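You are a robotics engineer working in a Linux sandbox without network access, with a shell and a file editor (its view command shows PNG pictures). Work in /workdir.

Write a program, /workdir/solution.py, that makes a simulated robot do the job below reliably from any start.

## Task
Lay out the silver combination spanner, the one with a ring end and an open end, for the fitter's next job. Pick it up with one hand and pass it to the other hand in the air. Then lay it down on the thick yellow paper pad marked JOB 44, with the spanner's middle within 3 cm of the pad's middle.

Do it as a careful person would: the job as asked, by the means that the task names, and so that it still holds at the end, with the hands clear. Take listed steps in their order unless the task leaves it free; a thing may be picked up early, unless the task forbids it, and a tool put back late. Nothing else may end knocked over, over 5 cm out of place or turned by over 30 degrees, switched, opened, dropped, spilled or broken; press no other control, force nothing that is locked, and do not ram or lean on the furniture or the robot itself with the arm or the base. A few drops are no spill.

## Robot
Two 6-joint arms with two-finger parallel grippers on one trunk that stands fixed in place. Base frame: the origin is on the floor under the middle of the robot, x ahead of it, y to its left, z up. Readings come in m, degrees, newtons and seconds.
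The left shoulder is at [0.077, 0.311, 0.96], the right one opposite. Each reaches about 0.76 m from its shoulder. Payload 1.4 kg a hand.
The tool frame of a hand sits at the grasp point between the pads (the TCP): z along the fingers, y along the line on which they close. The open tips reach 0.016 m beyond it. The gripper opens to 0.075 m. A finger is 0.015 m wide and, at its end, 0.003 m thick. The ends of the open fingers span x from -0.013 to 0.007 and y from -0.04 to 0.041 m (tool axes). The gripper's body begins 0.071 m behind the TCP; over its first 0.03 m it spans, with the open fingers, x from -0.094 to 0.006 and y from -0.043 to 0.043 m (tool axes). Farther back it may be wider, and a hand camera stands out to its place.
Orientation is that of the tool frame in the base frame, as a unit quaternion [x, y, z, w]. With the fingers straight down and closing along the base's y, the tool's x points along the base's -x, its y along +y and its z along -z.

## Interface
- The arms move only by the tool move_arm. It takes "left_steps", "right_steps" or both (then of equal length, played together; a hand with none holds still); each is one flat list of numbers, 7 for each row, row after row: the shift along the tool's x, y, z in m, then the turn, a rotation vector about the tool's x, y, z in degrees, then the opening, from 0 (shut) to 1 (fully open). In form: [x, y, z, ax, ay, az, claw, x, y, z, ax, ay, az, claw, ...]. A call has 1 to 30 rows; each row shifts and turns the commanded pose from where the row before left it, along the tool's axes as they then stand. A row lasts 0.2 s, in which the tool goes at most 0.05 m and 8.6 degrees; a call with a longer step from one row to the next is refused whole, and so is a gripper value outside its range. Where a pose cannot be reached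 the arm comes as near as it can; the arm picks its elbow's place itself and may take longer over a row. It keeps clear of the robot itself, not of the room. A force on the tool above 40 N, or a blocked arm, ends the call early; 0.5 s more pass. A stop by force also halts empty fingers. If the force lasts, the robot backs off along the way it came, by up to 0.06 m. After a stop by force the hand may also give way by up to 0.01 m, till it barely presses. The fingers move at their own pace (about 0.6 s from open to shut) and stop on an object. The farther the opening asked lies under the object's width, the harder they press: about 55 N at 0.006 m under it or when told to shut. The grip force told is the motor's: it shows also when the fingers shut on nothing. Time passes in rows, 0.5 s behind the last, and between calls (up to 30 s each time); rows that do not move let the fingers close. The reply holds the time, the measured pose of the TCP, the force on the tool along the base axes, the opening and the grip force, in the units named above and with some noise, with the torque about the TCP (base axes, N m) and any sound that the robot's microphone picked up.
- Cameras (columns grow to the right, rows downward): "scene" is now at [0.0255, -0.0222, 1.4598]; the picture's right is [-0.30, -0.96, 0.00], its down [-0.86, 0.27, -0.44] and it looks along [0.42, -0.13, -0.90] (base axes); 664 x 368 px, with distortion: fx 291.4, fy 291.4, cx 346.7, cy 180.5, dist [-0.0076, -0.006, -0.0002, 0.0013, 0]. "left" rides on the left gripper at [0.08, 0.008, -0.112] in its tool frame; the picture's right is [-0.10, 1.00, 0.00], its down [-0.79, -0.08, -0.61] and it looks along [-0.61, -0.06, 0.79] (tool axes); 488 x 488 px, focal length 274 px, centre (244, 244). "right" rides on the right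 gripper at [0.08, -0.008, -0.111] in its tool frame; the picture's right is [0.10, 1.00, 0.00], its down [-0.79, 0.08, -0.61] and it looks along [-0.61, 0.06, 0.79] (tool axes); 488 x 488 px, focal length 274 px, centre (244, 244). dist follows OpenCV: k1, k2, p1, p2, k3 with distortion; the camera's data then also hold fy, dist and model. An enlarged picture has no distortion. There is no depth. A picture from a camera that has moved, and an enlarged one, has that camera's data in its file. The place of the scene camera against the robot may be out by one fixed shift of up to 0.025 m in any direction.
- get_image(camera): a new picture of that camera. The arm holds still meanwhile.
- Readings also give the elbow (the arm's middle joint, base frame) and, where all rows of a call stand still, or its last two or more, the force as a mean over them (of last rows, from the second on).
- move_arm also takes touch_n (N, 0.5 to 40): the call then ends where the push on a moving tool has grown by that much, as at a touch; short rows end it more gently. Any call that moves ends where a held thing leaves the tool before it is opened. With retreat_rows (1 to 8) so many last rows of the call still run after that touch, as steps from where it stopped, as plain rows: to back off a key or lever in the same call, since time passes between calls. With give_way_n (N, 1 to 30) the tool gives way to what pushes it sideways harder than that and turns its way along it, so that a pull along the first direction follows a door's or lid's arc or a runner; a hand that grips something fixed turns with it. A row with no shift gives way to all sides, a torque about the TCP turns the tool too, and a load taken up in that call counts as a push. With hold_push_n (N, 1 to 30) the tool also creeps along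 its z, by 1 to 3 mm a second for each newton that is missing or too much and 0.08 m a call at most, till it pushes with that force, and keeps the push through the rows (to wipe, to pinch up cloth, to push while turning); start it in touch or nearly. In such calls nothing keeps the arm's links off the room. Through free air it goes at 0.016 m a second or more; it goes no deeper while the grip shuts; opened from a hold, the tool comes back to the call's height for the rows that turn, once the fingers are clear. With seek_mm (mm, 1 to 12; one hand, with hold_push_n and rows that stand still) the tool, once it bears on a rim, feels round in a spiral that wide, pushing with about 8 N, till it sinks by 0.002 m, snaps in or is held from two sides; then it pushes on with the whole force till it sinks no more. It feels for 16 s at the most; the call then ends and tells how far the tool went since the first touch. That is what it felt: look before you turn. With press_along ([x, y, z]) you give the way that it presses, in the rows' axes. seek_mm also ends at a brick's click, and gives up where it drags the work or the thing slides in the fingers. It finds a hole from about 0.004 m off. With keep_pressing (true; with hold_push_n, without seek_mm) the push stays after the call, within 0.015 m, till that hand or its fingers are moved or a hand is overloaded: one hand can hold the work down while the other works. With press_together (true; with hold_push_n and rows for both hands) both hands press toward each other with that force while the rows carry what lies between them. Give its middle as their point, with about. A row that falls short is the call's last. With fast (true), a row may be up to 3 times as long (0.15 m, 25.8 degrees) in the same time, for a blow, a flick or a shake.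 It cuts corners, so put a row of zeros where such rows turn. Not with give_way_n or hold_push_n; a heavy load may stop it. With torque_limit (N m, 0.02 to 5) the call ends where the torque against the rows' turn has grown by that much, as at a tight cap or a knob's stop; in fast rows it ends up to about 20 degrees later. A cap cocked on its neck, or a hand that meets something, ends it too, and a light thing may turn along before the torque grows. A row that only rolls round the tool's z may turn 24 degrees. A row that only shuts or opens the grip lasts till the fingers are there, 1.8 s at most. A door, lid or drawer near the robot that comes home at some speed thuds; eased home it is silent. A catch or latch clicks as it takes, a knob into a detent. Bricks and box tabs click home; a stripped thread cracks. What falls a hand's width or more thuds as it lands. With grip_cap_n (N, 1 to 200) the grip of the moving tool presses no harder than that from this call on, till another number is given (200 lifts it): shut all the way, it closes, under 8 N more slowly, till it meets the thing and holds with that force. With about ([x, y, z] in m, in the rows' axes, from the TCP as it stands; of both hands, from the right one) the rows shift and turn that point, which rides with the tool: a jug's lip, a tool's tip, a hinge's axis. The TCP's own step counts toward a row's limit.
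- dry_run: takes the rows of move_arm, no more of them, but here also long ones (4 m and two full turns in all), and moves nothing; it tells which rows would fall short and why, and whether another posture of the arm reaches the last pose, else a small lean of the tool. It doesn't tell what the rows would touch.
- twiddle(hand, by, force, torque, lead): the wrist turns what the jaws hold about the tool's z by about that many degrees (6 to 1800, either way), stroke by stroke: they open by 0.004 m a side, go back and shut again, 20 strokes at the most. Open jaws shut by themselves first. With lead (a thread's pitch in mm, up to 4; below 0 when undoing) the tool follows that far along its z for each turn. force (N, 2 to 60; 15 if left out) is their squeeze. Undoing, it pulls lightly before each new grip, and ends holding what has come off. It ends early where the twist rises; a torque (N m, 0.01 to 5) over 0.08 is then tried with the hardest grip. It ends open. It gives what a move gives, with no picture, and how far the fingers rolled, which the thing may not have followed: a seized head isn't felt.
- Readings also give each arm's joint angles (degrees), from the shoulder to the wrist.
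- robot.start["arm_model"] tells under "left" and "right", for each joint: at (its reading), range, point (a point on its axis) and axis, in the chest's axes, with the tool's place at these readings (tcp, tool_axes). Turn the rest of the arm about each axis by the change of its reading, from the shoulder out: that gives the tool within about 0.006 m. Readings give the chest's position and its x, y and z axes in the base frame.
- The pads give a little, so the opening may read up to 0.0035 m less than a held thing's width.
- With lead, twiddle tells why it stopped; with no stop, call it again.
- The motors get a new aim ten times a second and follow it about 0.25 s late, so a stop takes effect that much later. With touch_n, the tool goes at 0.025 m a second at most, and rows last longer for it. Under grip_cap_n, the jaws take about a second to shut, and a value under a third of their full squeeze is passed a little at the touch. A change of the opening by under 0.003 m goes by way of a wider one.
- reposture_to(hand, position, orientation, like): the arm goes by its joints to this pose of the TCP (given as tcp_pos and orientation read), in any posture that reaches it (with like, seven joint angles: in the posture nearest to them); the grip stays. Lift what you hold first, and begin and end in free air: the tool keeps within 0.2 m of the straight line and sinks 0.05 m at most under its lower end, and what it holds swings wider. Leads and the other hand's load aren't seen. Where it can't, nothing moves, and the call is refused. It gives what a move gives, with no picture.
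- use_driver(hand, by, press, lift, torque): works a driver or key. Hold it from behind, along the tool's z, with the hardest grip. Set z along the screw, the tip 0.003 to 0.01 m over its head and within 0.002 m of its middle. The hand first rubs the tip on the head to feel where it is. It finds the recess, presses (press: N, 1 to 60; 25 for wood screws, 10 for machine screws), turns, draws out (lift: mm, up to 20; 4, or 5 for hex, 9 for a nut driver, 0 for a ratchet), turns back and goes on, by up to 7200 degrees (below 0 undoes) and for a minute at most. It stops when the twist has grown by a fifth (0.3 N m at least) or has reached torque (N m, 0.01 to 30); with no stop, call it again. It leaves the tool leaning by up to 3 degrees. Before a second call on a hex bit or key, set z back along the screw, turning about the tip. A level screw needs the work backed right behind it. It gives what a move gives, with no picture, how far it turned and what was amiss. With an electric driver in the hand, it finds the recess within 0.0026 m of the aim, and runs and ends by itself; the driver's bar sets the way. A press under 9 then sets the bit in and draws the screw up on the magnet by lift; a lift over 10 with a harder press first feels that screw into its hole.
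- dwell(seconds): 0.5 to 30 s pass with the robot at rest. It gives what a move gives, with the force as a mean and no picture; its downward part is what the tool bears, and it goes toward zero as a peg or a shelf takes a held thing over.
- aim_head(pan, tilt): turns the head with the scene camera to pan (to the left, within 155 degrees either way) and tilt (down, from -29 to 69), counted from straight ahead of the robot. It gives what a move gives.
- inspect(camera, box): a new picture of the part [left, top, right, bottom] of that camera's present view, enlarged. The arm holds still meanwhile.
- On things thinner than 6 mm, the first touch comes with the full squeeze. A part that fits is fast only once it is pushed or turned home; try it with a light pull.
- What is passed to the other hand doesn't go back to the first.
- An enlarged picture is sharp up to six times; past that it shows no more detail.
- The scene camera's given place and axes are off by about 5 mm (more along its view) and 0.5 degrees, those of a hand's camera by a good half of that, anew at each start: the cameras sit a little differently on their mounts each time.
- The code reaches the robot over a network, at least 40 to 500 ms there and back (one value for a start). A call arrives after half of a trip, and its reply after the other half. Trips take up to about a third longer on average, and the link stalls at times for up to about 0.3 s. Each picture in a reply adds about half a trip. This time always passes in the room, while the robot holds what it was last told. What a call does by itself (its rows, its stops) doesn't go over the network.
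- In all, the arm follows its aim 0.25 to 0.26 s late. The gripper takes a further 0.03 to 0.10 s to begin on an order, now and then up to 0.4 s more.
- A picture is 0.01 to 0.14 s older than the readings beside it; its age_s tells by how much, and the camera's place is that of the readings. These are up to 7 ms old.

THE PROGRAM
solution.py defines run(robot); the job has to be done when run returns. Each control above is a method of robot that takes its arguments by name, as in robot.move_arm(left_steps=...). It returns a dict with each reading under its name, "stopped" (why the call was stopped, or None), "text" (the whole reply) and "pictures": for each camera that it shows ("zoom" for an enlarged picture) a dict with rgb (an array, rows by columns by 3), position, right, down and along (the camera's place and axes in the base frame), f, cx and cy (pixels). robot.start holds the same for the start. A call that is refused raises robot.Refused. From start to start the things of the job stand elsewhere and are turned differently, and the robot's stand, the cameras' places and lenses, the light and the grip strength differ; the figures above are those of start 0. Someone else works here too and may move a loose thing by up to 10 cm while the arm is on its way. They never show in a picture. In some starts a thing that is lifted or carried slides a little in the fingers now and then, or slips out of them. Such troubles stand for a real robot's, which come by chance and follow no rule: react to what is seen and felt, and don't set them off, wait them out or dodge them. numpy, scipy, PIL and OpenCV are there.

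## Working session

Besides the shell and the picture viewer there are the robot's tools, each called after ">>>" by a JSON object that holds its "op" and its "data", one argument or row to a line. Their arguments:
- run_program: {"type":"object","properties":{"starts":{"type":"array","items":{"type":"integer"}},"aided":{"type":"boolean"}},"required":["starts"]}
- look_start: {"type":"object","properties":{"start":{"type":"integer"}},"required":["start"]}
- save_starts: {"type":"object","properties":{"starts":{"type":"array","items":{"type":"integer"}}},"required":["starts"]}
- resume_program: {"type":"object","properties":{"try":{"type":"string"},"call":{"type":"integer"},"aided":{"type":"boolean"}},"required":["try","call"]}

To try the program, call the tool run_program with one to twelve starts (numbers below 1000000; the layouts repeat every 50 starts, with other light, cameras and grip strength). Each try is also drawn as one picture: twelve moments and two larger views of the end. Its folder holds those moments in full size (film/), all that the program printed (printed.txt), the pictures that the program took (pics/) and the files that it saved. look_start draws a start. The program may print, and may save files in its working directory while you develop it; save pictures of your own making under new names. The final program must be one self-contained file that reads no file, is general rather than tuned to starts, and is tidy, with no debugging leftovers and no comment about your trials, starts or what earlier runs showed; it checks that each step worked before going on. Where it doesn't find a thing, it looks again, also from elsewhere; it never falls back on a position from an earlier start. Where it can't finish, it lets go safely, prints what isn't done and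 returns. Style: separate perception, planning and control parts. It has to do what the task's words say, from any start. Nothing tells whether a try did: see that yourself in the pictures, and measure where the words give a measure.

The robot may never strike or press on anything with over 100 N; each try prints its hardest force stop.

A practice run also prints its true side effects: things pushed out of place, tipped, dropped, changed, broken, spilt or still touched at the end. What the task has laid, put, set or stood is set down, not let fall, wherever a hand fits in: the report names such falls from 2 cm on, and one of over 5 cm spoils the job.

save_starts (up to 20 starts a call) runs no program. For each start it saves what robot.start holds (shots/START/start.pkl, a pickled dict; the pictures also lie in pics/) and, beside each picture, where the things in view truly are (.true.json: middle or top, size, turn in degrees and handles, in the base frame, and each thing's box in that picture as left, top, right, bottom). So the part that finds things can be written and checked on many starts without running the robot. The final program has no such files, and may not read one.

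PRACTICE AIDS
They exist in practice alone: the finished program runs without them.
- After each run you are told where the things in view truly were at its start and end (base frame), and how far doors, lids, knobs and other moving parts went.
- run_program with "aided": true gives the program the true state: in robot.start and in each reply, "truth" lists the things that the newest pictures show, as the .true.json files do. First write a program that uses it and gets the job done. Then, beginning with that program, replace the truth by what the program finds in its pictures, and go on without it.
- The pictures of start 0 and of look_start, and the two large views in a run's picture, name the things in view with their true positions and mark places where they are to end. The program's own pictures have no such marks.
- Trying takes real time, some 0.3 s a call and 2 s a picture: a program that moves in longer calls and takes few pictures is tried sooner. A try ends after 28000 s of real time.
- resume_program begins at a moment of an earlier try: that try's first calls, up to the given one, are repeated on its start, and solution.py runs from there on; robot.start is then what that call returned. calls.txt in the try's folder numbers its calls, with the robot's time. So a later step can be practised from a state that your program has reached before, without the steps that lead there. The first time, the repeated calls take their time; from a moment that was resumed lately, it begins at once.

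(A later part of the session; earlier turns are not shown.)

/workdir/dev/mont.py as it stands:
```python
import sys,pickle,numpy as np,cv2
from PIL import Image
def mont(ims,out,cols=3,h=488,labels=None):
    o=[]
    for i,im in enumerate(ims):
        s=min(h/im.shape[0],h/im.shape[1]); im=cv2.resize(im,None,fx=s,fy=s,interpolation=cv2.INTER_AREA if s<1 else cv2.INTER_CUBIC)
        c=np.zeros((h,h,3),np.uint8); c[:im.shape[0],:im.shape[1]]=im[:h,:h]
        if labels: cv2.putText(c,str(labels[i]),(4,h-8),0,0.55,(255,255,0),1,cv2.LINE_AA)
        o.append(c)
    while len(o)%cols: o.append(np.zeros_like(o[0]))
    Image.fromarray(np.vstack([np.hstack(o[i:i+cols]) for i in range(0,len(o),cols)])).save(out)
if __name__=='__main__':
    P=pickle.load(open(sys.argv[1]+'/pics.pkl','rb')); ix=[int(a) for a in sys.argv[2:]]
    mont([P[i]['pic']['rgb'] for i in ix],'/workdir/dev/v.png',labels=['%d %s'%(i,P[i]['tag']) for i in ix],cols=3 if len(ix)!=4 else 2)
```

>>> {"op": "run_program", "data": {
  "starts": [1,2,3,4,5,6,7,8,9,10],
  "aided": true
}}

```text
start 1: the program crashed; ended at 42 s after 46 calls; force stops 0; side effects: spanner is still touched; picture: runs/008_start1/film.png
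truly, at the start (base frame, m): spanner middle [0.58, 0.1, 0.792], turned -90.0 degrees; job card pad middle [0.64, -0.232, 0.764], turned -108.0 degrees; sponge middle [0.5, 0.72, 0.776]; nut driver middle [0.55, 0.283, 0.775], turned -90.0 degrees; sanding block middle [0.58, 0.1, 0.775], turned -90.0 degrees; wire brush middle [0.645, 0.8, 0.78], turned -88.0 degrees
truly, at the end (base frame, m): spanner middle [0.58, 0.128, 0.798], turned -87.0 degrees; sanding block middle [0.582, 0.128, 0.775], turned -96.0 degrees; nut driver middle [0.55, 0.283, 0.775], turned -90.0 degrees; angle bracket middle [0.768, 0.12, 0.787], turned -87.0 degrees; channel bracket middle [0.77, 0.26, 0.775], turned -93.0 degrees; channel bracket middle [0.77, 0.4, 0.775], turned -85.0 degrees; angle bracket middle [0.898, 0.12, 0.787], turned -94.0 degrees; height gauge middle [0.858, -0.182, 0.858], turned -90.0 degrees; splayed bracket middle [0.768, 0.53, 0.779], turned -95.0 degrees; angle bracket middle [0.898, 0.26, 0.787], turned -88.0 degrees; gauge slider middle [0.907, -0.153, 0.92], slid to 0.0 (shut 0.0, open 0.098); stepped bracket middle [0.898, 0.4, 0.776], turned -92.0 degrees
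truly, parts that move: gauge slider slides from 0 (shut) to 98 (open) mm: 0 at the start, 0 to 0 on the way, 0 at the end
0654 0.8069] q [ 28.3  60.2  71.6   9.9  76.5 115.3] F [2.3, -0.7, 4.6] w 0.0454 2.0 None []
      err mm [35.3  8.3 41. ] rot [ 5.2  -7.78 -0.98]
   settle 3 [-7.6 -3.5 -9.3] [-1.3  1.8  0.4]
line 35.0 right p [0.5746 0.0653 0.8058] q [ 28.4  60.2  71.3  10.6  76.6 115.3] F [9.1, 2.9, 3.6] w 0.0454 2.0 None []
      err mm [42.  11.7 49.2] rot [ 6.16 -9.23 -1.39]
   settle 4 [-6.7 -3.4 -8.2] [-1.   1.4  0.4]
line 35.9 right p [0.5732 0.0651 0.8044] q [ 28.3  60.3  71.4  10.6  76.5 115.2] F [2.1, -0.6, 6.5] w 0.0454 2.0 None []
      err mm [47.3 14.9 56.1] rot [  7.14 -10.45  -1.53]
   pic 14 right at [{'centre': [0.581, 0.124, 0.792], 'yaw': -89.0, 'tilt': 2, 'foot_top_z': [0.787, 0.797]}]
grip 37.2 right p [0.576  0.0673 0.8109] q [ 28.3  59.9  71.4   9.8  76.3 115.2] F [4.8, 0.6, 7.8] w 0.0048 54.1 None []
grip 38.1 left p [0.5658 0.1768 0.8471] q [ 2.9 64.  42.8 73.3 70.1 93. ] F [1.3, 0.2, 0.3] w 0.0379 0.0 None []
line 39.7 left p [0.5468 0.2272 0.899 ] q [-2.9 58.2 42.2 82.7 70.2 87. ] F [8.4, 0.6, -0.9] w 0.0379 0.1 None []
      err mm [ 56.8 121.    2.3] rot [0.04 2.08 0.13]
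   pic 15 right taken [{'centre': [0.581, 0.128, 0.798], 'yaw': -87.0, 'tilt': 63, 'foot_top_z': [0.781, 0.815]}]
   pic 16 scene taken [{'centre': [0.581, 0.128, 0.798], 'yaw': -87.0, 'tilt': 63, 'foot_top_z': [0.781, 0.815]}]
swing 41.6 left p [0.5198 0.3299 0.9277] q [-13.5  55.8  38.   88.   74.9  54.5] F [0.7, -1.2, -0.8] w 0.0379 0.1 None ['left hand out of reach, approached as far as the arm can: row 5 (row 5: joint 4 at its end (1 is at the shoulder); short by 0.029 m and 6.0 degrees)']
      err mm [ 249.8 -140.1  -52.3] rot [-14.27   7.44  67.8 ]
   pic 17 scene pad [{'centre': [0.58, 0.128, 0.798], 'yaw': -87.0, 'tilt': 63, 'foot_top_z': [0.781, 0.815]}]
Traceback (most recent call last):
  File "solution.py", line 180, in run
    b.look('scene',tag='pad'); pad=T('job card pad')
                                   ~^^^^^^^^^^^^^^^^
  File "solution.py", line 138, in <lambda>
    T=lambda n:np.array(thing(b.truth,n)['centre'])
                        ~~~~~^^^^^^^^^^^
  File "solution.py", line 118, in thing
    return [x for x in things(t) if x['name']==name][0]
           ~~~~~~~~~~~~~~~~~~~~~~~~~~~~~~~~~~~~~~~~~^^^
IndexError: list index out of range

start 2: the program ran to its end; ended at 55 s after 50 calls; force stops 0; side effects: none; picture: runs/008_start2/film.png
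truly, at the start (base frame, m): spanner middle [0.53, 0.1, 0.792], turned -90.0 degrees; job card pad middle [0.416, -0.132, 0.764], turned -100.0 degrees; nut driver middle [0.473, 0.38, 0.775], turned -90.0 degrees; sponge middle [0.45, 0.72, 0.776]; sanding block middle [0.53, 0.1, 0.775], turned -90.0 degrees
truly, at the end (base frame, m): spanner middle [0.463, -0.072, 0.771], turned -92.0 degrees; job card pad middle [0.462, -0.073, 0.764], turned -102.0 degrees; nut driver middle [0.473, 0.38, 0.775], turned -90.0 degrees
truly, parts that move: gauge slider slides from 0 (shut) to 98 (open) mm: 0 at the start, 0 to 0 on the way, 0 at the end
 [-0.8 -0.3 -0.2] [0.  0.1 0.2]
   pic 14 right at [{'centre': [0.455, -0.016, 0.818], 'yaw': -90.0, 'tilt': 3, 'foot_top_z': [0.811, 0.824]}]
grip 33.4 right p [ 0.456  -0.0574  0.824 ] q [ 17.6  40.5  96.4  33.6  63.4 110. ] F [-0.8, -0.5, 1.9] w 0.0171 51.1 None []
grip 35.3 left p [0.4559 0.0591 0.8276] q [ 20.   40.8  90.4  43.   71.7 111.4] F [-0.4, -0.6, 0.9] w 0.0371 0.0 None []
line 37.0 left p [0.4436 0.1061 0.8918] q [ 14.3  29.8  92.6  52.8  71.5 105.1] F [5.5, -2.7, -0.5] w 0.0371 0.1 None []
      err mm [ 3.6 -0.1 -4.9] rot [ 0.94  0.16 -0.03]
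   pic 15 right taken [{'centre': [0.456, -0.017, 0.815], 'yaw': -89.0, 'tilt': 3, 'foot_top_z': [0.806, 0.823]}]
   pic 16 scene taken [{'centre': [0.456, -0.017, 0.815], 'yaw': -89.0, 'tilt': 3, 'foot_top_z': [0.806, 0.823]}]
swing 41.3 left p [0.2718 0.468  0.9795] q [-33.4   7.5  96.7  76.   89.8 -33.4] F [5.1, 3.8, 1.8] w 0.0371 0.0 None []
      err mm [ 1.8 -2.  -0.5] rot [-0.34  0.    0.  ]
   pic 17 scene pad [{'centre': [0.455, -0.017, 0.814], 'yaw': -89.0, 'tilt': 4, 'foot_top_z': [0.806, 0.822]}]
PLACE (0, 0)
swing 43.2 right p [ 0.4607 -0.1181  0.8209] q [  9.5  40.6  96.1  39.6  63.4 101.1] F [-2.4, 0.4, -1.3] w 0.017 51.5 None []
      err mm [-4.3 -1.  -7.3] rot [-1.17  1.28 -0.43]
   pic 18 right overpad [{'centre': [0.459, -0.076, 0.811], 'yaw': -89.0, 'tilt': 5, 'foot_top_z': [0.804, 0.818]}]
   pic 19 scene overpad [{'centre': [0.46, -0.076, 0.811], 'yaw': -89.0, 'tilt': 5, 'foot_top_z': [0.804, 0.818]}]
line 46.7 right p [ 0.4698 -0.1119  0.7856] q [  9.4  46.3  97.1  30.4  60.8 100.6] F [-2.5, 0.1, 6.1] w 0.017 51.1 None []
      err mm [ 4.8  5.2 19.4] rot [ 1.84 -1.02  0.08]
   pic 20 right down [{'centre': [0.469, -0.07, 0.779], 'yaw': -88.0, 'tilt': 5, 'foot_top_z': [0.768, 0.79]}]
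grip 48.3 right p [ 0.4727 -0.1118  0.786 ] q [  9.3  46.5  96.8  29.9  60.6 100.6] F [-2.3, -1.0, 5.2] w 0.0258 0.1 None []
line 50.0 right p [ 0.445  -0.1169  0.8467] q [  9.6  34.5 100.7  39.8  62.  100.7] F [6.1, 0.1, -2.2] w 0.0258 0.2 None []
      err mm [ 0.   0.2 -1.5] rot [0.41 0.06 0.1 ]
   pic 21 right left it [{'centre': [0.463, -0.072, 0.771], 'yaw': -92.0, 'tilt': 0, 'foot_top_z': [0.766, 0.775]}]
swing 54.4 right p [ 0.2702 -0.4478  0.9793] q [-30.3   5.4  99.2  76.1  89.8 -30.1] F [3.3, -1.5, -0.2] w 0.0258 0.0 None []
      err mm [ 0.2  2.2 -0.7] rot [ 0.46  0.34 -0.23]
   pic 22 scene end [{'centre': [0.463, -0.072, 0.771], 'yaw': -92.0, 'tilt': 0, 'foot_top_z': [0.766, 0.775]}]

start 3: the program crashed; ended at 24 s after 27 calls; force stops 0; side effects: none; picture: runs/008_start3/film.png
truly, at the start (base frame, m): spanner middle [0.63, 0.1, 0.792], turned -90.0 degrees; job card pad middle [0.654, -0.258, 0.764], turned 13.0 degrees; sponge middle [0.55, 0.72, 0.776]; nut driver middle [0.6, 0.323, 0.775], turned -90.0 degrees; sanding block middle [0.63, 0.1, 0.775], turned -90.0 degrees
truly, at the end (base frame, m): spanner middle [0.607, 0.1, 0.792], turned -96.0 degrees; job card pad middle [0.654, -0.258, 0.764], turned 13.0 degrees; sanding block middle [0.629, 0.099, 0.775], turned -90.0 degrees; nut driver middle [0.6, 0.323, 0.775], turned -90.0 degrees; angle bracket middle [0.818, 0.12, 0.787], turned -87.0 degrees; channel bracket middle [0.82, 0.26, 0.775], turned -93.0 degrees; channel bracket middle [0.82, 0.4, 0.775], turned -85.0 degrees; angle bracket middle [0.948, 0.12, 0.787], turned -94.0 degrees; angle bracket middle [0.948, 0.26, 0.787], turned -88.0 degrees; stepped bracket middle [0.948, 0.4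, 0.776], turned -92.0 degrees; splayed bracket middle [0.818, 0.53, 0.779], turned -95.0 degrees
 None []
      err mm [-0.2 -1.  -1.8] rot [ 0.2   0.16 -0.18]
   pic 5 left pre [{'centre': [0.63, 0.1, 0.792], 'yaw': -90.0, 'tilt': 2, 'foot_top_z': [0.787, 0.797]}]
line 18.2 left p [0.6296 0.1771 0.8094] q [ 2.6 72.  36.8 57.6 70.5 92.4] F [4.7, -0.4, 0.4] w 0.0335 0.0 None []
      err mm [ 0.6 -0.5  6.4] rot [ 0.11 -0.57 -0.14]
   settle 0 [-1.  -0.9 -8.9] [0.1 0.7 0.2]
line 19.0 left p [0.6293 0.1768 0.802 ] q [ 2.6 72.9 36.8 57.2 70.5 92.7] F [-7.0, -0.8, 1.7] w 0.0335 0.2 None []
      err mm [1.3 0.1 7.9] rot [ 0.03 -0.86 -0.13]
   settle 1 [-0.7 -0.6 -1.5] [ 0.1  0.3 -0. ]
line 19.8 left p [0.6296 0.176  0.8015] q [ 2.7 72.9 36.9 56.9 70.5 92.7] F [0.7, 0.1, 1.6] w 0.0335 0.0 None []
      err mm [ 2.3 -0.2  8.9] rot [-0.04 -1.33 -0.25]
   settle 2 [-1.   0.2 -1. ] [0.1 0.5 0.1]
   pic 6 left at [{'centre': [0.63, 0.1, 0.792], 'yaw': -90.0, 'tilt': 2, 'foot_top_z': [0.787, 0.797]}]
grip 21.0 left p [0.6301 0.1756 0.8016] q [ 2.7 73.  36.7 56.9 70.4 92.7] F [-2.8, 0.7, 0.5] w 0.019 50.8 None []
line 22.6 left p [0.6133 0.1763 0.8402] q [ 2.7 65.9 41.7 60.7 70.5 92.7] F [6.0, -0.3, -1.3] w 0.0002 39.7 None []
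      err mm [ 1.   0.1 -7.4] rot [-0.02  0.33 -0.21]
   pic 7 left lifted [{'centre': [0.607, 0.1, 0.792], 'yaw': -96.0, 'tilt': 1, 'foot_top_z': [0.787, 0.797]}]
   pic 8 scene lifted [{'centre': [0.607, 0.1, 0.792], 'yaw': -96.0, 'tilt': 1, 'foot_top_z': [0.787, 0.797]}]
swing 23.8 left p [0.6129 0.1758 0.8405] q [ 2.8 65.7 42.  60.6 70.5 92.8] F [-3.7, 0.6, -0.2] w 0.0002 39.5 stopped in row 1 (left hand): the held thing left the tool; the commanded pose is now the measured one ['stopped in row 1 (left hand): the held thing left the tool; the commanded pose is now the measured one']
      err mm [ 53.7 119.6   3.9] rot [-0.04 -3.61 -0.07]
   pic 9 left offered [{'centre': [0.607, 0.1, 0.792], 'yaw': -96.0, 'tilt': 1, 'foot_top_z': [0.787, 0.797]}]
   pic 10 scene offered [{'centre': [0.607, 0.1, 0.792], 'yaw': -96.0, 'tilt': 1, 'foot_top_z': [0.787, 0.797]}]
ROLLR 99
Traceback (most recent call last):
  File "solution.py", line 168, in run
    gR=c+ax*0.04-RR@tipR
                 ~~^~~~~
ValueError: matmul: Input operand 0 does not have enough dimensions (has 0, gufunc core with signature (n?,k),(k,m?)->(n?,m?) requires 1)

start 4: the program crashed; ended at 72 s after 52 calls; force stops 0; side effects: none; picture: runs/008_start4/film.png
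truly, at the start (base frame, m): spanner middle [0.58, 0.1, 0.792], turned -90.0 degrees; job card pad middle [0.671, -0.022, 0.764], turned 90.0 degrees; sanding block middle [0.58, 0.1, 0.775], turned -90.0 degrees; nut driver middle [0.55, 0.445, 0.775], turned -90.0 degrees
truly, at the end (base frame, m): spanner middle [0.538, 0.053, 0.764], turned -92.0 degrees; job card pad middle [0.671, -0.022, 0.764], turned 90.0 degrees; parts scale tare button middle [0.744, -0.505, 0.779], slid to -0.0 (shut 0.0, open 0.002); microfibre cloth middle [0.557, -0.792, 0.763]; bend key middle [0.745, -0.65, 0.843], slid to -0.0 (shut 0.0, open 0.005); belt run key middle [0.745, -0.72, 0.843], slid to -0.0 (shut 0.0, open 0.005); nut driver middle [0.55, 0.445, 0.775], turned -90.0 degrees; parts scale middle [0.83, -0.45, 0.769], turned -90.0 degrees; control switch middle [0.832, -0.651, 0.847], turned to 45.0 degrees (shut -45.0, open 45.0); belt stop key middle [0.745, -0.79, 0.843], slid to -0.0 (shut 0.0, open 0.005); angle dial middle [0.832, -0.735, 0.847], turned to -50.0 degrees (shut -50.0, open 50.0); counter reset key middle [0.745, -0.86, 0.843], slid to -0.0 (shut 0.0, open 0.005)
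truly, parts that move: bend key slides from 0 (shut) to 5 (open) mm: -0 at the start, -0 to -0 on the way, -0 at the end; belt run key slides from 0 (shut) to 5 (open) mm: -0 at the start, -0 to -0 on the way, -0 at the end; belt stop key slides from 0 (shut) to 5 (open) mm: -0 at the start, -0 to -0 on the way, -0 at the end; counter reset key slides from 0 (shut) to 5 (open) mm: -0 at the start, -0 to -0 on the way, -0 at the end; control switch turns from -45 (shut) to 45 (open) degrees: 45 at the start, 45 to 45 on the way, 45 at the end; angle dial turns from -50 (shut) to 50 (open) degrees: -50 at the start, -50 to -50 on the way, -50 at the end; parts scale tare button slides from 0 (shut) to 2 (open) mm: -0 at the start, -0 to -0 on the way, -0 at the end
69.    151.9] rot [ 42.92  -1.62 -80.94]
   settle 3 [277.6 693.1  23. ] [ 17.6  -0.8 -33.7]
line 53.4 right p [ 0.2689 -0.6733  0.7423] q [-66.   85.3  24.1  87.4  71.8 -18.4] F [0.4, -2.1, -1.3] w 0.0448 0.0 None ['right hand out of reach, approached as far as the arm can: row 2 (row 2: joint 4 at its end (1 is at the shoulder); short by 0.01 m and 1.0 degrees)']
      err mm [-1562.9 -2754.4   124.7] rot [ 26.07  -0.69 -48.87]
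   settle 4 [264.7 685.4  27.2] [ 16.6  -1.1 -32.2]
line 61.9 right p [ 0.4897 -0.5327  0.8314] q [-39.7  80.4  15.1  87.3  60.9  22.5] F [-0.5, 0.5, 1.4] w 0.0448 0.0 None ['right hand out of reach, approached as far as the arm can: row 14 (row 14: joint 4 at its end (1 is at the shoulder); short by 0.011 m and 0.0 degrees)']
      err mm [-1606.8 -3299.2   186.6] rot [ 14.61  -1.59 -28.94]
   pic 14 right at [{'centre': [0.538, 0.053, 0.764], 'yaw': -92.0, 'tilt': 1, 'foot_top_z': [0.758, 0.769]}]
grip 63.7 right p [ 0.4901 -0.5333  0.8323] q [-39.7  80.4  14.8  87.3  60.9  22.5] F [-0.8, -0.2, 1.6] w 0.0 41.2 None []
grip 64.9 left p [0.5097 0.055  0.8275] q [ 17.9  52.4  69.6  52.6  70.6 108.8] F [0.3, -0.3, 0.0] w 0.0381 0.1 None []
line 66.7 left p [0.4936 0.1044 0.8792] q [ 12.7  42.6  74.7  59.5  70.6 103.4] F [10.3, -2.3, -0.5] w 0.0381 0.0 None []
      err mm [  3.6  -1.8 -17.5] rot [ 0.38  1.38 -0.08]
   pic 15 right taken [{'centre': [0.538, 0.053, 0.764], 'yaw': -92.0, 'tilt': 1, 'foot_top_z': [0.758, 0.769]}]
   pic 16 scene taken [{'centre': [0.538, 0.053, 0.764], 'yaw': -92.0, 'tilt': 1, 'foot_top_z': [0.758, 0.769]}]
swing 71.5 left p [0.2786 0.471  0.9723] q [-33.1   9.9  95.7  75.4  90.  -33. ] F [2.1, -0.3, 0.0] w 0.0381 0.0 None []
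      err mm [ 8.6  1.  -7.7] rot [-0.57  0.92  0.11]
   pic 17 scene pad [{'centre': [0.538, 0.053, 0.764], 'yaw': -92.0, 'tilt': 1, 'foot_top_z': [0.758, 0.769]}]
PLACE (18, 8)
Traceback (most recent call last):
  File "solution.py", line 188, in run
    b.swing('right',P+[0,0,0.05],RR)
    ~~~~~~~^^^^^^^^^^^^^^^^^^^^^^^^^
  File "solution.py", line 96, in swing
    rows=s.rows([s.cmd[h]]+[m.forward(q0+(q1-q0)*i/n) for i in range(1,n)]+[(p,R)],s.g[h])
                                          ~~^~~
TypeError: unsupported operand type(s) for -: 'float' and 'NoneType'

start 5: the program ran to its end; ended at 67 s after 52 calls; force stops 0; side effects: spanner is still touched; picture: runs/008_start5/film.png
truly, at the start (base frame, m): spanner middle [0.58, 0.15, 0.792], turned -90.0 degrees; job card pad middle [0.577, -0.122, 0.764], turned 129.0 degrees; sponge middle [0.5, 0.77, 0.776]
truly, at the end (base frame, m): spanner middle [0.259, -0.449, 0.925], turned 4.0 degrees; job card pad middle [0.552, -0.139, 0.764], turned 149.0 degrees; nut driver middle [0.657, 0.43, 0.775], turned -90.0 degrees
truly, parts that move: gauge slider slides from 0 (shut) to 98 (open) mm: 0 at the start, 0 to 0 on the way, 0 at the end
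  settle 1 [-0.6  0.1 -0.5] [-0.2  0.2 -0.1]
   pic 14 right at [{'centre': [0.509, -0.022, 0.82], 'yaw': -89.0, 'tilt': 1, 'foot_top_z': [0.815, 0.825]}]
grip 43.4 right p [ 0.5086 -0.0633  0.8249] q [ 14.9  51.4  75.7  45.9  63.  105.6] F [0.4, -0.6, 1.1] w 0.0272 53.7 None []
grip 45.1 left p [0.5078 0.0579 0.8261] q [ 18.   52.2  69.9  53.   71.5 108.8] F [-0.4, -0.5, -0.1] w 0.0367 0.1 None []
line 46.9 left p [0.4911 0.1052 0.8908] q [ 12.8  40.4  75.8  59.6  70.9 103.4] F [5.4, -1.7, -0.6] w 0.0367 0.1 None []
      err mm [ 1.1 -1.  -5.9] rot [ 0.46  0.16 -0.03]
   pic 15 right taken [{'centre': [0.509, -0.023, 0.817], 'yaw': -89.0, 'tilt': 1, 'foot_top_z': [0.812, 0.822]}]
   pic 16 scene taken [{'centre': [0.509, -0.023, 0.817], 'yaw': -89.0, 'tilt': 1, 'foot_top_z': [0.812, 0.822]}]
swing 52.0 left p [0.2736 0.4699 0.9785] q [-33.5   7.6  96.7  75.3  89.8 -33.3] F [3.6, 1.7, 1.4] w 0.0367 0.0 None []
      err mm [ 3.6 -0.1 -1.5] rot [ 0.   -0.34  0.23]
   pic 17 scene pad [{'centre': [0.509, -0.023, 0.816], 'yaw': -89.0, 'tilt': 1, 'foot_top_z': [0.811, 0.821]}]
PLACE (0, 0)
swing 54.6 right p [ 0.5764 -0.1661  0.8267] q [ 2.2 67.6 43.3 67.8 63.4 92.7] F [-11.6, 0.2, -0.4] w 0.0272 53.8 None []
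      err mm [-0.6 -3.  -1.5] rot [-1.34 -0.12 -0.2 ]
   pic 18 right overpad [{'centre': [0.577, -0.122, 0.822], 'yaw': -90.0, 'tilt': 0, 'foot_top_z': [0.817, 0.827]}]
   pic 19 scene overpad [{'centre': [0.577, -0.122, 0.822], 'yaw': -90.0, 'tilt': 0, 'foot_top_z': [0.817, 0.827]}]
line 58.6 right p [ 0.5826 -0.1618  0.7866] q [ 2.2 71.5 45.6 60.2 61.7 92.7] F [-2.4, -0.2, 4.4] w 0.0272 53.9 None []
      err mm [ 5.6  1.3 20.4] rot [ 0.41 -1.55 -0.14]
   pic 20 right down [{'centre': [0.583, -0.118, 0.785], 'yaw': -90.0, 'tilt': 2, 'foot_top_z': [0.778, 0.791]}]
grip 60.1 right p [ 0.583  -0.1616  0.7867] q [ 2.2 71.5 45.6 60.  61.5 92.7] F [-1.3, -0.5, 3.6] w 0.0278 13.6 None []
line 61.9 right p [ 0.5568 -0.1629  0.8404] q [ 2.3 60.4 54.8 63.8 61.9 92.7] F [8.8, -0.9, -2.4] w 0.0277 12.9 None []
      err mm [-0.2  0.2 -7.8] rot [ 0.15  0.35 -0.08]
   pic 21 right left it [{'centre': [0.552, -0.126, 0.803], 'yaw': -84.0, 'tilt': 26, 'foot_top_z': [0.76, 0.846]}]
swing 66.6 right p [ 0.2746 -0.4504  0.9774] q [-30.4   5.8  99.   75.1  89.6 -30.3] F [5.6, -2.2, 0.6] w 0.0277 13.1 None []
      err mm [ 4.6 -0.4 -2.6] rot [ 0.34 -0.23 -0.11]
   pic 22 scene end [{'centre': [0.259, -0.449, 0.925], 'yaw': 4.0, 'tilt': 55, 'foot_top_z': [0.851, 0.999]}]

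start 6: the program ran to its end; ended at 70 s after 52 calls; force stops 0; side effects: none; picture: runs/008_start6/film.png
truly, at the start (base frame, m): spanner middle [0.63, 0.1, 0.792], turned -90.0 degrees; job card pad middle [0.592, -0.086, 0.764], turned 152.0 degrees; nut driver middle [0.507, 0.38, 0.775], turned -90.0 degrees; sanding block middle [0.63, 0.1, 0.775], turned -90.0 degrees
truly, at the end (base frame, m): spanner middle [0.567, -0.093, 0.77], turned -97.0 degrees; job card pad middle [0.593, -0.083, 0.764], turned 153.0 degrees; nut driver middle [0.507, 0.38, 0.775], turned -90.0 degrees; sponge middle [0.55, 0.72, 0.776]
truly, parts that move: gauge slider slides from 0 (shut) to 98 (open) mm: 0 at the start, 0 to 0 on the way, 0 at the end
6.3  63.  106.1] F [-4.5, -2.1, 1.3] w 0.0275 51.3 None []
grip 46.4 left p [0.5566 0.0568 0.8267] q [ 16.9  57.8  59.8  50.8  73.3 107.4] F [6.7, -1.4, -1.0] w 0.0374 0.1 None []
line 48.2 left p [0.5413 0.1059 0.8908] q [ 11.8  46.2  66.4  56.5  72.2 102.3] F [5.2, -1.6, -0.7] w 0.0374 0.1 None []
      err mm [ 2.1 -0.3 -5.8] rot [0.26 0.12 0.03]
   pic 15 right taken [{'centre': [0.557, -0.015, 0.814], 'yaw': -90.0, 'tilt': 8, 'foot_top_z': [0.806, 0.822]}]
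   pic 16 scene taken [{'centre': [0.557, -0.015, 0.814], 'yaw': -90.0, 'tilt': 8, 'foot_top_z': [0.806, 0.822]}]
swing 53.5 left p [0.273  0.4715 0.9794] q [-33.9   8.2  95.9  76.1  89.6 -33.8] F [4.0, 1.5, 1.2] w 0.0374 0.0 None []
      err mm [ 3.   1.5 -0.6] rot [-0.46  0.    0.11]
   pic 17 scene pad [{'centre': [0.556, -0.015, 0.814], 'yaw': -90.0, 'tilt': 8, 'foot_top_z': [0.806, 0.821]}]
PLACE (0, 4)
swing 56.1 right p [ 0.5879 -0.1286  0.8282] q [  6.2  68.2  42.1  64.4  63.2 101.8] F [-12.2, -0.7, -0.2] w 0.0277 51.1 None []
      err mm [-1.2 -1.6 -0. ] rot [-0.73  0.16 -0.23]
   pic 18 right overpad [{'centre': [0.591, -0.086, 0.823], 'yaw': -94.0, 'tilt': 8, 'foot_top_z': [0.817, 0.83]}]
   pic 19 scene overpad [{'centre': [0.591, -0.085, 0.823], 'yaw': -94.0, 'tilt': 8, 'foot_top_z': [0.817, 0.83]}]
line 60.1 right p [ 0.594  -0.125   0.7856] q [  6.3  72.   45.   56.   62.2 101.8] F [-9.8, -0.9, 5.1] w 0.0277 51.0 None []
      err mm [ 4.9  2.  19.4] rot [ 0.38 -1.39 -0.19]
   pic 20 right down [{'centre': [0.597, -0.083, 0.782], 'yaw': -94.0, 'tilt': 10, 'foot_top_z': [0.774, 0.791]}]
grip 62.5 right p [ 0.5949 -0.1254  0.7871] q [  6.2  71.8  45.2  55.8  62.1 101.8] F [6.5, 0.0, 1.6] w 0.0278 12.4 None []
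line 64.8 right p [ 0.5695 -0.1273  0.842 ] q [  6.3  60.6  54.1  59.8  62.1 101.8] F [-1.1, 0.6, 0.1] w 0.0251 0.0 stopped in row 5 (right hand): the held thing left the tool; the commanded pose is now the measured one ['stopped in row 5 (right hand): the held thing left the tool; the commanded pose is now the measured one']
      err mm [ 0.4 -0.3 -6.2] rot [ 0.43  0.1  -0.15]
   pic 21 right left it [{'centre': [0.567, -0.093, 0.77], 'yaw': -97.0, 'tilt': 2, 'foot_top_z': [0.765, 0.775]}]
swing 69.7 right p [ 0.2733 -0.4484  0.9698] q [-30.3   5.7 100.9  73.6  89.4 -30.2] F [2.8, 0.4, -0.6] w 0.0251 0.0 None []
      err mm [  3.3   1.6 -10.2] rot [ 0.69 -0.11 -0.11]
   pic 22 scene end [{'centre': [0.567, -0.093, 0.77], 'yaw': -97.0, 'tilt': 2, 'foot_top_z': [0.765, 0.775]}]

start 7: the program ran to its end; ended at 74 s after 59 calls; force stops 0; side effects: none; picture: runs/008_start7/film.png
truly, at the start (base frame, m): spanner middle [0.58, 0.05, 0.792], turned -90.0 degrees; job card pad middle [0.456, -0.048, 0.764], turned -86.0 degrees; nut driver middle [0.443, 0.33, 0.775], turned -90.0 degrees; sanding block middle [0.58, 0.05, 0.775], turned -90.0 degrees
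truly, at the end (base frame, m): spanner middle [0.458, -0.042, 0.77], turned -93.0 degrees; job card pad middle [0.455, -0.043, 0.764], turned -87.0 degrees; nut driver middle [0.443, 0.33, 0.775], turned -90.0 degrees; sponge middle [0.5, 0.67, 0.776]
truly, parts that move: gauge slider slides from 0 (shut) to 98 (open) mm: 0 at the start, 0 to 0 on the way, 0 at the end
 mm [-1.2 -1.4 -0.5] rot [ 0.1   0.07 -0.22]
   pic 14 right at [{'centre': [0.508, -0.018, 0.821], 'yaw': -89.0, 'tilt': 2, 'foot_top_z': [0.814, 0.827]}]
grip 50.5 right p [ 0.507  -0.0584  0.8259] q [ 15.5  51.3  75.8  45.8  62.9 106.3] F [-3.9, -1.8, 0.6] w 0.0172 54.3 None []
grip 52.6 left p [0.5072 0.0582 0.8258] q [ 17.9  52.   70.4  52.7  71.4 108.8] F [-0.1, -1.1, 0.4] w 0.0371 0.0 None []
line 54.4 left p [0.492 0.106 0.892] q [ 12.6  40.2  75.9  59.5  70.9 103.6] F [6.7, -1.7, -0.7] w 0.0371 0.1 None []
      err mm [ 2.  -0.2 -4.7] rot [0.38 0.11 0.15]
   pic 15 right taken [{'centre': [0.508, -0.018, 0.819], 'yaw': -89.0, 'tilt': 3, 'foot_top_z': [0.81, 0.827]}]
   pic 16 scene taken [{'centre': [0.508, -0.018, 0.819], 'yaw': -89.0, 'tilt': 3, 'foot_top_z': [0.81, 0.827]}]
swing 59.3 left p [0.2733 0.4696 0.9792] q [-33.5   7.7  96.5  75.6  89.8 -33.1] F [5.9, 2.3, 1.5] w 0.0371 0.0 None []
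      err mm [ 3.3 -0.4 -0.8] rot [-0.11 -0.34  0.46]
   pic 17 scene pad [{'centre': [0.508, -0.018, 0.818], 'yaw': -89.0, 'tilt': 3, 'foot_top_z': [0.81, 0.827]}]
PLACE (0, 0)
swing 61.7 right p [ 0.4539 -0.0875  0.821 ] q [ 13.7  40.2  97.1  36.7  63.2 105.5] F [7.0, 2.1, -0.4] w 0.0172 54.1 None []
      err mm [-2.1  1.6 -7.2] rot [-0.6   1.26 -0.02]
   pic 18 right overpad [{'centre': [0.453, -0.046, 0.812], 'yaw': -90.0, 'tilt': 3, 'foot_top_z': [0.804, 0.82]}]
   pic 19 scene overpad [{'centre': [0.453, -0.046, 0.812], 'yaw': -90.0, 'tilt': 3, 'foot_top_z': [0.804, 0.82]}]
line 65.6 right p [ 0.4629 -0.0814  0.7873] q [ 13.6  45.3  98.9  26.5  61.1 105.5] F [-2.5, -0.6, 6.1] w 0.0172 54.7 None []
      err mm [ 6.9  7.7 21.1] rot [ 2.18 -1.55  0.2 ]
   pic 20 right down [{'centre': [0.463, -0.039, 0.783], 'yaw': -90.0, 'tilt': 5, 'foot_top_z': [0.771, 0.795]}]
grip 67.2 right p [ 0.4656 -0.0805  0.7877] q [ 13.5  45.5  98.9  25.5  60.6 105.4] F [-2.2, -0.1, 6.2] w 0.026 0.1 None []
line 69.0 right p [ 0.4378 -0.0879  0.8459] q [ 13.9  33.9 102.2  36.6  62.1 105.5] F [5.4, -0.2, -1.7] w 0.026 0.0 None []
      err mm [ 1.8  1.2 -2.3] rot [0.66 0.12 0.2 ]
   pic 21 right left it [{'centre': [0.458, -0.042, 0.77], 'yaw': -93.0, 'tilt': 0, 'foot_top_z': [0.766, 0.775]}]
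swing 73.8 right p [ 0.2692 -0.4473  0.9753] q [-30.3   5.3 100.2  75.4  89.7 -30.3] F [1.2, -0.1, -1.2] w 0.026 0.1 None []
      err mm [-0.8  2.7 -4.7] rot [0.69 0.69 0.  ]
   pic 22 scene end [{'centre': [0.458, -0.042, 0.77], 'yaw': -93.0, 'tilt': 0, 'foot_top_z': [0.766, 0.775]}]

start 8: the program ran to its end; ended at 51 s after 50 calls; force stops 0; side effects: spanner is still touched; picture: runs/008_start8/film.png
truly, at the start (base frame, m): spanner middle [0.53, 0.1, 0.792], turned -90.0 degrees; job card pad middle [0.519, -0.095, 0.764], turned 87.0 degrees; sanding block middle [0.53, 0.1, 0.775], turned -90.0 degrees; nut driver middle [0.5, 0.454, 0.775], turned -90.0 degrees; angle bracket middle [0.718, 0.12, 0.787], turned -87.0 degrees; channel bracket middle [0.72, 0.26, 0.775], turned -93.0 degrees
truly, at the end (base frame, m): spanner middle [0.281, -0.452, 0.911], turned 6.0 degrees; job card pad middle [0.486, -0.072, 0.764], turned 94.0 degrees; nut driver middle [0.5, 0.454, 0.775], turned -90.0 degrees
truly, parts that move: gauge slider slides from 0 (shut) to 98 (open) mm: 0 at the start, 0 to 0 on the way, 0 at the end
 [-1.3  0.1  0.4] [0.  0.1 0.3]
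   pic 14 right at [{'centre': [0.46, -0.018, 0.821], 'yaw': -88.0, 'tilt': 1, 'foot_top_z': [0.815, 0.827]}]
grip 33.0 right p [ 0.4616 -0.0593  0.8253] q [ 17.1  42.3  92.5  37.3  63.2 107.3] F [-1.2, -0.2, 2.0] w 0.0274 53.9 None []
grip 34.0 left p [0.4573 0.0576 0.8298] q [ 20.   40.7  90.1  43.   71.5 111.2] F [5.6, -1.7, -1.8] w 0.0372 0.2 None []
line 35.5 left p [0.4406 0.1053 0.8911] q [ 14.3  29.1  94.2  51.7  70.9 105.3] F [4.2, -1.2, -1.2] w 0.0372 0.0 None []
      err mm [ 0.6 -0.9 -5.6] rot [0.29 0.04 0.24]
   pic 15 right taken [{'centre': [0.462, -0.018, 0.82], 'yaw': -88.0, 'tilt': 1, 'foot_top_z': [0.814, 0.826]}]
   pic 16 scene taken [{'centre': [0.462, -0.018, 0.82], 'yaw': -88.0, 'tilt': 1, 'foot_top_z': [0.814, 0.826]}]
swing 39.6 left p [0.273  0.4699 0.9782] q [-33.6   8.   96.5  75.7  89.8 -33.4] F [-1.0, -1.2, -1.4] w 0.0372 0.1 None []
      err mm [ 3.  -0.1 -1.8] rot [-0.34  0.    0.23]
   pic 17 scene pad [{'centre': [0.462, -0.018, 0.819], 'yaw': -88.0, 'tilt': 1, 'foot_top_z': [0.813, 0.825]}]
PLACE (0, 0)
swing 41.1 right p [ 0.489  -0.0933  0.8275] q [ 12.   45.   86.4  42.2  63.5 103.8] F [-2.3, 0.5, -1.3] w 0.0276 53.5 None []
      err mm [-2.  -1.2 -0.7] rot [-0.93 -0.02 -0.26]
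   pic 18 right overpad [{'centre': [0.49, -0.051, 0.817], 'yaw': -89.0, 'tilt': 4, 'foot_top_z': [0.807, 0.828]}]
   pic 19 scene overpad [{'centre': [0.49, -0.051, 0.817], 'yaw': -89.0, 'tilt': 4, 'foot_top_z': [0.807, 0.828]}]
line 44.1 right p [ 0.4964 -0.0875  0.7808] q [ 12.1  51.8  87.2  33.3  61.9 103.8] F [-5.5, -1.7, 6.5] w 0.0276 53.9 None []
      err mm [ 5.4  4.6 14.6] rot [ 1.17 -1.18  0.04]
   pic 20 right down [{'centre': [0.498, -0.045, 0.774], 'yaw': -89.0, 'tilt': 1, 'foot_top_z': [0.767, 0.781]}]
grip 45.5 right p [ 0.4966 -0.0877  0.781 ] q [ 12.1  51.7  87.2  33.2  61.9 103.7] F [-4.4, -0.7, 4.6] w 0.0284 13.8 None []
line 47.0 right p [ 0.4721 -0.0918  0.8431] q [ 12.4  40.5  91.2  41.9  62.5 104.1] F [3.9, -0.1, -3.4] w 0.0284 14.2 None []
      err mm [ 1.1  0.3 -5.1] rot [0.15 0.16 0.04]
   pic 21 right left it [{'centre': [0.472, -0.059, 0.804], 'yaw': -87.0, 'tilt': 27, 'foot_top_z': [0.76, 0.848]}]
swing 51.2 right p [ 0.2729 -0.449   0.9773] q [-30.3   5.6  99.4  75.3  89.8 -30.3] F [4.8, -2.1, 1.9] w 0.0283 13.8 None []
      err mm [ 2.9  1.  -2.7] rot [0.34 0.11 0.  ]
   pic 22 scene end [{'centre': [0.281, -0.452, 0.911], 'yaw': 6.0, 'tilt': 74, 'foot_top_z': [0.826, 0.996]}]

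start 9: the program crashed; ended at 29 s after 30 calls; force stops 0; side effects: none; picture: runs/008_start9/film.png
truly, at the start (base frame, m): spanner middle [0.58, 0.15, 0.792], turned -90.0 degrees; job card pad middle [0.49, -0.107, 0.764], turned -107.0 degrees; sanding block middle [0.58, 0.15, 0.775], turned -90.0 degrees; nut driver middle [0.447, 0.43, 0.775], turned -90.0 degrees
truly, at the end (base frame, m): spanner middle [0.587, 0.149, 0.792], turned -108.0 degrees; job card pad middle [0.49, -0.107, 0.764], turned -107.0 degrees; sanding block middle [0.58, 0.15, 0.775], turned -90.0 degrees; angle bracket middle [0.768, 0.17, 0.787], turned -87.0 degrees; channel bracket middle [0.77, 0.31, 0.775], turned -93.0 degrees; nut driver middle [0.447, 0.43, 0.775], turned -90.0 degrees; height gauge middle [0.858, -0.132, 0.858], turned -90.0 degrees; angle bracket middle [0.898, 0.17, 0.787], turned -94.0 degrees; gauge slider middle [0.907, -0.103, 0.92], slid to 0.0 (shut 0.0, open 0.098)
truly, parts that move: gauge slider slides from 0 (shut) to 98 (open) mm: 0 at the start, 0 to 0 on the way, 0 at the end
0.8091] q [-2.7 71.1 37.4 72.4 69.9 87.2] F [-5.2, 0.1, 0.3] w 0.0333 0.1 None []
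      err mm [-1.8 -0.8  2.1] rot [-0.6   0.49 -0.08]
   settle 1 [ 0.8  0.3 -8.4] [ 0.2 -0.  -0.1]
line 22.0 left p [0.5836 0.2263 0.8062] q [-2.7 71.5 37.4 71.1 69.9 87.2] F [-7.6, -0.9, 1.4] w 0.0333 0.1 None []
      err mm [ 1.8 -0.8  7.6] rot [-0.55 -0.56  0.02]
   settle 2 [-3.6 -0.1 -5.5] [-0.   1.1 -0.1]
line 22.7 left p [0.5799 0.2264 0.7983] q [-2.7 72.  38.1 70.9 70.1 87.2] F [3.8, 1.4, 0.8] w 0.0333 0.1 None []
      err mm [ 1.7 -0.6  5.2] rot [-0.42 -0.58 -0.05]
   settle 3 [ 0.1 -0.2  2.4] [-0.1  0.   0.1]
line 23.5 left p [0.5773 0.2258 0.7958] q [-2.6 72.  38.7 70.9 70.1 87.2] F [-13.6, -0.2, 0.8] w 0.0333 0.0 None []
      err mm [-1.  -1.   0.4] rot [-0.45  0.07 -0.08]
   settle 4 [2.7 0.4 4.9] [ 0.  -0.7  0. ]
line 24.2 left p [0.5815 0.2268 0.8024] q [-2.7 71.9 37.3 71.4 70.1 87.2] F [-1.3, -0.2, 0.2] w 0.0333 0.1 None []
      err mm [ 0.5 -0.5  2.1] rot [-0.32 -0.26 -0.11]
   pic 6 left at [{'centre': [0.587, 0.149, 0.792], 'yaw': -108.0, 'tilt': 1, 'foot_top_z': [0.787, 0.797]}]
grip 25.3 left p [0.5827 0.2268 0.8062] q [-2.7 72.2 36.  72.3 70.2 87.2] F [-10.9, 0.0, 0.4] w 0.0 38.8 None []
line 26.9 left p [0.5664 0.2259 0.8484] q [-2.7 64.6 41.3 75.7 70.2 87.2] F [5.7, 0.5, -1.5] w 0.0 39.3 None []
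      err mm [ 0.4 -1.4 -6.9] rot [-0.24  0.65 -0.1 ]
   pic 7 left lifted [{'centre': [0.587, 0.149, 0.792], 'yaw': -108.0, 'tilt': 1, 'foot_top_z': [0.787, 0.797]}]
   pic 8 scene lifted [{'centre': [0.587, 0.149, 0.792], 'yaw': -108.0, 'tilt': 1, 'foot_top_z': [0.787, 0.797]}]
swing 29.0 left p [0.5073 0.0568 0.8291] q [ 18.   51.5  70.8  52.4  71.  108.9] F [10.7, -2.4, -1.3] w 0.0 39.1 None []
      err mm [-2.7  0.6 -7.6] rot [ 0.3   0.96 -0.17]
   pic 9 left offered [{'centre': [0.587, 0.149, 0.792], 'yaw': -108.0, 'tilt': 1, 'foot_top_z': [0.787, 0.797]}]
   pic 10 scene offered [{'centre': [0.587, 0.149, 0.792], 'yaw': -108.0, 'tilt': 1, 'foot_top_z': [0.787, 0.797]}]
ROLLR 99
Traceback (most recent call last):
  File "solution.py", line 168, in run
    gR=c+ax*0.04-RR@tipR
                 ~~^~~~~
ValueError: matmul: Input operand 0 does not have enough dimensions (has 0, gufunc core with signature (n?,k),(k,m?)->(n?,m?) requires 1)

start 10: the program ran to its end; ended at 65 s after 52 calls; force stops 0; side effects: none; picture: runs/008_start10/film.png
truly, at the start (base frame, m): spanner middle [0.63, 0.1, 0.792], turned -90.0 degrees; job card pad middle [0.683, -0.104, 0.764], turned -4.0 degrees; nut driver middle [0.6, 0.45, 0.775], turned -90.0 degrees; sponge middle [0.55, 0.72, 0.776]; sanding block middle [0.63, 0.1, 0.775], turned -90.0 degrees
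truly, at the end (base frame, m): spanner middle [0.691, -0.097, 0.77], turned -102.0 degrees; job card pad middle [0.686, -0.099, 0.764], turned -4.0 degrees; nut driver middle [0.6, 0.45, 0.775], turned -90.0 degrees; sponge middle [0.55, 0.72, 0.776]
truly, parts that move: gauge slider slides from 0 (shut) to 98 (open) mm: 0 at the start, 0 to 0 on the way, 0 at the end
 1.3] [0.1 0.2 0. ]
   pic 14 right at [{'centre': [0.555, -0.015, 0.808], 'yaw': -89.0, 'tilt': 14, 'foot_top_z': [0.783, 0.833]}]
grip 40.6 right p [ 0.5558 -0.0561  0.8126] q [ 14.3  65.   52.2  55.7  62.9 105.1] F [1.0, -0.5, 1.1] w 0.0152 56.9 None []
grip 42.2 left p [0.5557 0.0591 0.8242] q [ 16.8  58.1  59.6  51.2  73.3 107.1] F [-0.8, 0.2, 0.4] w 0.038 0.1 None []
line 44.0 left p [0.5407 0.1059 0.8907] q [ 11.8  45.8  67.1  55.9  72.3 102.3] F [5.1, -1.5, -0.6] w 0.038 0.0 None []
      err mm [ 1.5 -0.3 -5.9] rot [ 0.26 -0.04  0.06]
   pic 15 right taken [{'centre': [0.557, -0.015, 0.808], 'yaw': -89.0, 'tilt': 14, 'foot_top_z': [0.783, 0.832]}]
   pic 16 scene taken [{'centre': [0.557, -0.015, 0.808], 'yaw': -89.0, 'tilt': 14, 'foot_top_z': [0.783, 0.832]}]
swing 49.1 left p [0.2726 0.4703 0.9775] q [-33.7   7.7  96.8  75.4  89.7 -33.9] F [5.5, 3.6, 1.4] w 0.038 0.0 None []
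      err mm [ 2.6  0.3 -2.5] rot [-0.23 -0.23 -0.11]
   pic 17 scene pad [{'centre': [0.557, -0.015, 0.807], 'yaw': -89.0, 'tilt': 14, 'foot_top_z': [0.783, 0.831]}]
PLACE (12, 16)
swing 51.8 right p [ 0.668  -0.1426  0.8288] q [  5.4  75.8  28.6  54.6  68.3 112.3] F [-13.9, -0.6, 0.7] w 0.0152 57.0 None []
      err mm [-2.4  0.5  0.7] rot [-0.15  0.49  0.3 ]
   pic 18 right overpad [{'centre': [0.682, -0.102, 0.824], 'yaw': -103.0, 'tilt': 21, 'foot_top_z': [0.798, 0.851]}]
   pic 19 scene overpad [{'centre': [0.682, -0.102, 0.824], 'yaw': -103.0, 'tilt': 21, 'foot_top_z': [0.798, 0.851]}]
line 55.5 right p [ 0.6773 -0.1403  0.7883] q [  5.4  78.4  33.9  43.7  67.6 112.4] F [8.5, -0.5, 3.0] w 0.0152 57.2 None []
      err mm [ 6.9  2.8 22.2] rot [ 0.68 -2.36  0.51]
   pic 20 right down [{'centre': [0.691, -0.099, 0.785], 'yaw': -103.0, 'tilt': 24, 'foot_top_z': [0.756, 0.814]}]
grip 57.5 right p [ 0.6794 -0.1394  0.7906] q [  5.4  78.4  33.8  43.1  67.2 112.4] F [0.1, -0.1, -0.8] w 0.0263 0.1 None []
line 59.3 right p [ 0.6502 -0.1437  0.8418] q [  5.4  65.   47.4  46.2  67.9 112.6] F [7.4, 0.6, -1.6] w 0.0263 0.0 None []
      err mm [-0.2 -0.6 -6.3] rot [0.27 0.22 0.13]
   pic 21 right left it [{'centre': [0.691, -0.097, 0.77], 'yaw': -102.0, 'tilt': 2, 'foot_top_z': [0.765, 0.775]}]
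swing 64.3 right p [ 0.271  -0.4501  0.9789] q [-30.6   5.1  99.4  75.4  89.9 -30.2] F [0.6, 1.7, -0.3] w 0.0263 0.1 None []
      err mm [ 1.  -0.1 -1.1] rot [ 0.   -0.11 -0.46]
   pic 22 scene end [{'centre': [0.691, -0.097, 0.77], 'yaw': -102.0, 'tilt': 2, 'foot_top_z': [0.765, 0.775]}]
```

```bash
cd /workdir; cat > dev/s1.py <<'E'
import pickle,sys,numpy as np
for s in sys.argv[1:]:
    P=pickle.load(open(f'/workdir/runs/{s}/pics.pkl','rb')); print(s)
    for i,p in enumerate(P):
        if p['tag'] in('survey','wide','hoverzoom','nearzoom') or i>17: continue
        t=[x for x in p['truth'] if x['name']=='spanner']
        r=p['r']
        if p['cam']=='scene' and i>2: continue
        print('  ',i,p['tag'],r['time'],'Lw',r['left_grip_width'],'Rw',r['right_grip_width'],t and (t[0]['centre'],t[0]['yaw'],t[0]['tilt']))
E
python3 dev/s1.py 008_start1 008_start3 008_start4 008_start9 008_start10 | grep -v -E "far|near"; grep -h "stopped in" runs/008_start{1,4}/printed.txt | cut -c1-200; python3 - <<'E'
import pickle,sys
sys.path.insert(0,'/workdir/dev')
from mont import mont
ims=[];lab=[]
for s,ix in ((1,(5,6)),(3,(6,)),(4,(6,7)),(9,(5,6)),(10,(7,9))):
    P=pickle.load(open(f'/workdir/runs/008_start{s}/pics.pkl','rb'))
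    for i in ix: ims.append(P[i]['pic']['rgb'][:380,54:434]);lab.append(f'{s}:{i} {P[i]["tag"]}')
mont(ims,'/workdir/dev/v.png',3,380,lab)
E
```

```text
008_start1
   2 spanner 5.3 Lw 0.075 Rw 0.075 ([0.58, 0.1, 0.792], -90.0, 2)
   3 hover 9.8 Lw 0.075 Rw 0.075 ([0.58, 0.1, 0.792], -90.0, 2)
   5 pre 15.6 Lw 0.0335 Rw 0.075 ([0.58, 0.1, 0.792], -90.0, 2)
   6 at 19.3 Lw 0.0335 Rw 0.075 ([0.58, 0.1, 0.792], -90.0, 2)
   7 lifted 22.0 Lw 0.0002 Rw 0.075 ([0.57, 0.103, 0.792], -89.0, 1)
   9 offered 23.0 Lw 0.0002 Rw 0.075 ([0.57, 0.103, 0.792], -89.0, 1)
   14 at 35.9 Lw 0.0002 Rw 0.0454 ([0.581, 0.124, 0.792], -89.0, 2)
   15 taken 39.7 Lw 0.0379 Rw 0.0048 ([0.581, 0.128, 0.798], -87.0, 63)
008_start3
   2 spanner 5.8 Lw 0.0753 Rw 0.0751 ([0.63, 0.1, 0.792], -90.0, 2)
   3 hover 10.3 Lw 0.0753 Rw 0.0751 ([0.63, 0.1, 0.792], -90.0, 2)
   5 pre 16.4 Lw 0.0335 Rw 0.0751 ([0.63, 0.1, 0.792], -90.0, 2)
   6 at 19.8 Lw 0.0335 Rw 0.0751 ([0.63, 0.1, 0.792], -90.0, 2)
   7 lifted 22.6 Lw 0.0002 Rw 0.0751 ([0.607, 0.1, 0.792], -96.0, 1)
   9 offered 23.8 Lw 0.0002 Rw 0.0751 ([0.607, 0.1, 0.792], -96.0, 1)
008_start4
   2 spanner 8.0 Lw 0.0748 Rw 0.0746 ([0.58, 0.1, 0.792], -90.0, 2)
   3 hover 13.4 Lw 0.0748 Rw 0.0746 ([0.58, 0.1, 0.792], -90.0, 2)
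   5 pre 20.8 Lw 0.0342 Rw 0.0746 ([0.58, 0.1, 0.792], -90.0, 2)
   6 at 24.2 Lw 0.0342 Rw 0.0746 ([0.58, 0.1, 0.792], -90.0, 2)
   7 lifted 27.6 Lw 0.0182 Rw 0.0746 ([0.563, 0.1, 0.829], -90.0, 3)
   9 offered 30.2 Lw 0.0 Rw 0.0746 ([0.538, 0.053, 0.764], -92.0, 1)
   14 at 61.9 Lw 0.0 Rw 0.0448 ([0.538, 0.053, 0.764], -92.0, 1)
   15 taken 66.7 Lw 0.0381 Rw 0.0 ([0.538, 0.053, 0.764], -92.0, 1)
008_start9
   2 spanner 7.6 Lw 0.0751 Rw 0.0749 ([0.58, 0.15, 0.792], -90.0, 2)
   3 hover 11.8 Lw 0.0751 Rw 0.0749 ([0.58, 0.15, 0.792], -90.0, 2)
   5 pre 18.2 Lw 0.0333 Rw 0.0749 ([0.581, 0.15, 0.792], -89.0, 2)
   6 at 24.2 Lw 0.0333 Rw 0.0749 ([0.587, 0.149, 0.792], -108.0, 1)
   7 lifted 26.9 Lw 0.0 Rw 0.0749 ([0.587, 0.149, 0.792], -108.0, 1)
   9 offered 29.0 Lw 0.0 Rw 0.0749 ([0.587, 0.149, 0.792], -108.0, 1)
008_start10
   2 spanner 6.3 Lw 0.0753 Rw 0.075 ([0.63, 0.1, 0.792], -90.0, 2)
   3 hover 11.8 Lw 0.0753 Rw 0.075 ([0.63, 0.1, 0.792], -90.0, 2)
   5 pre 15.1 Lw 0.0341 Rw 0.075 ([0.63, 0.1, 0.792], -90.0, 2)
   6 at 22.0 Lw 0.0341 Rw 0.075 ([0.63, 0.1, 0.792], -90.0, 2)
   7 lifted 25.4 Lw 0.0178 Rw 0.075 ([0.613, 0.101, 0.834], -89.0, 15)
   9 offered 27.9 Lw 0.0178 Rw 0.075 ([0.556, -0.015, 0.808], -89.0, 14)
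   14 at 38.9 Lw 0.0178 Rw 0.0452 ([0.555, -0.015, 0.808], -89.0, 14)
   15 taken 44.0 Lw 0.038 Rw 0.0152 ([0.557, -0.015, 0.808], -89.0, 14)
swing 23.0 left p [0.5652 0.1748 0.8475] q [ 3.1 64.  42.7 73.4 70.1 93. ] F [-7.7, -1.0, 0.1] w 0.0002 42.0 stopped in row 1 (left hand): the held thing left the tool; the commanded pose is now the m
swing 31.9 right p [ 0.2723 -0.4511  0.9772] q [-30.4   5.6  99.3  75.1  90.2 -30.1] F [-0.7, 1.0, -0.4] w 0.0448 0.1 stopped in row 1 (left hand): the held thing left the tool; the commanded pose is 
```

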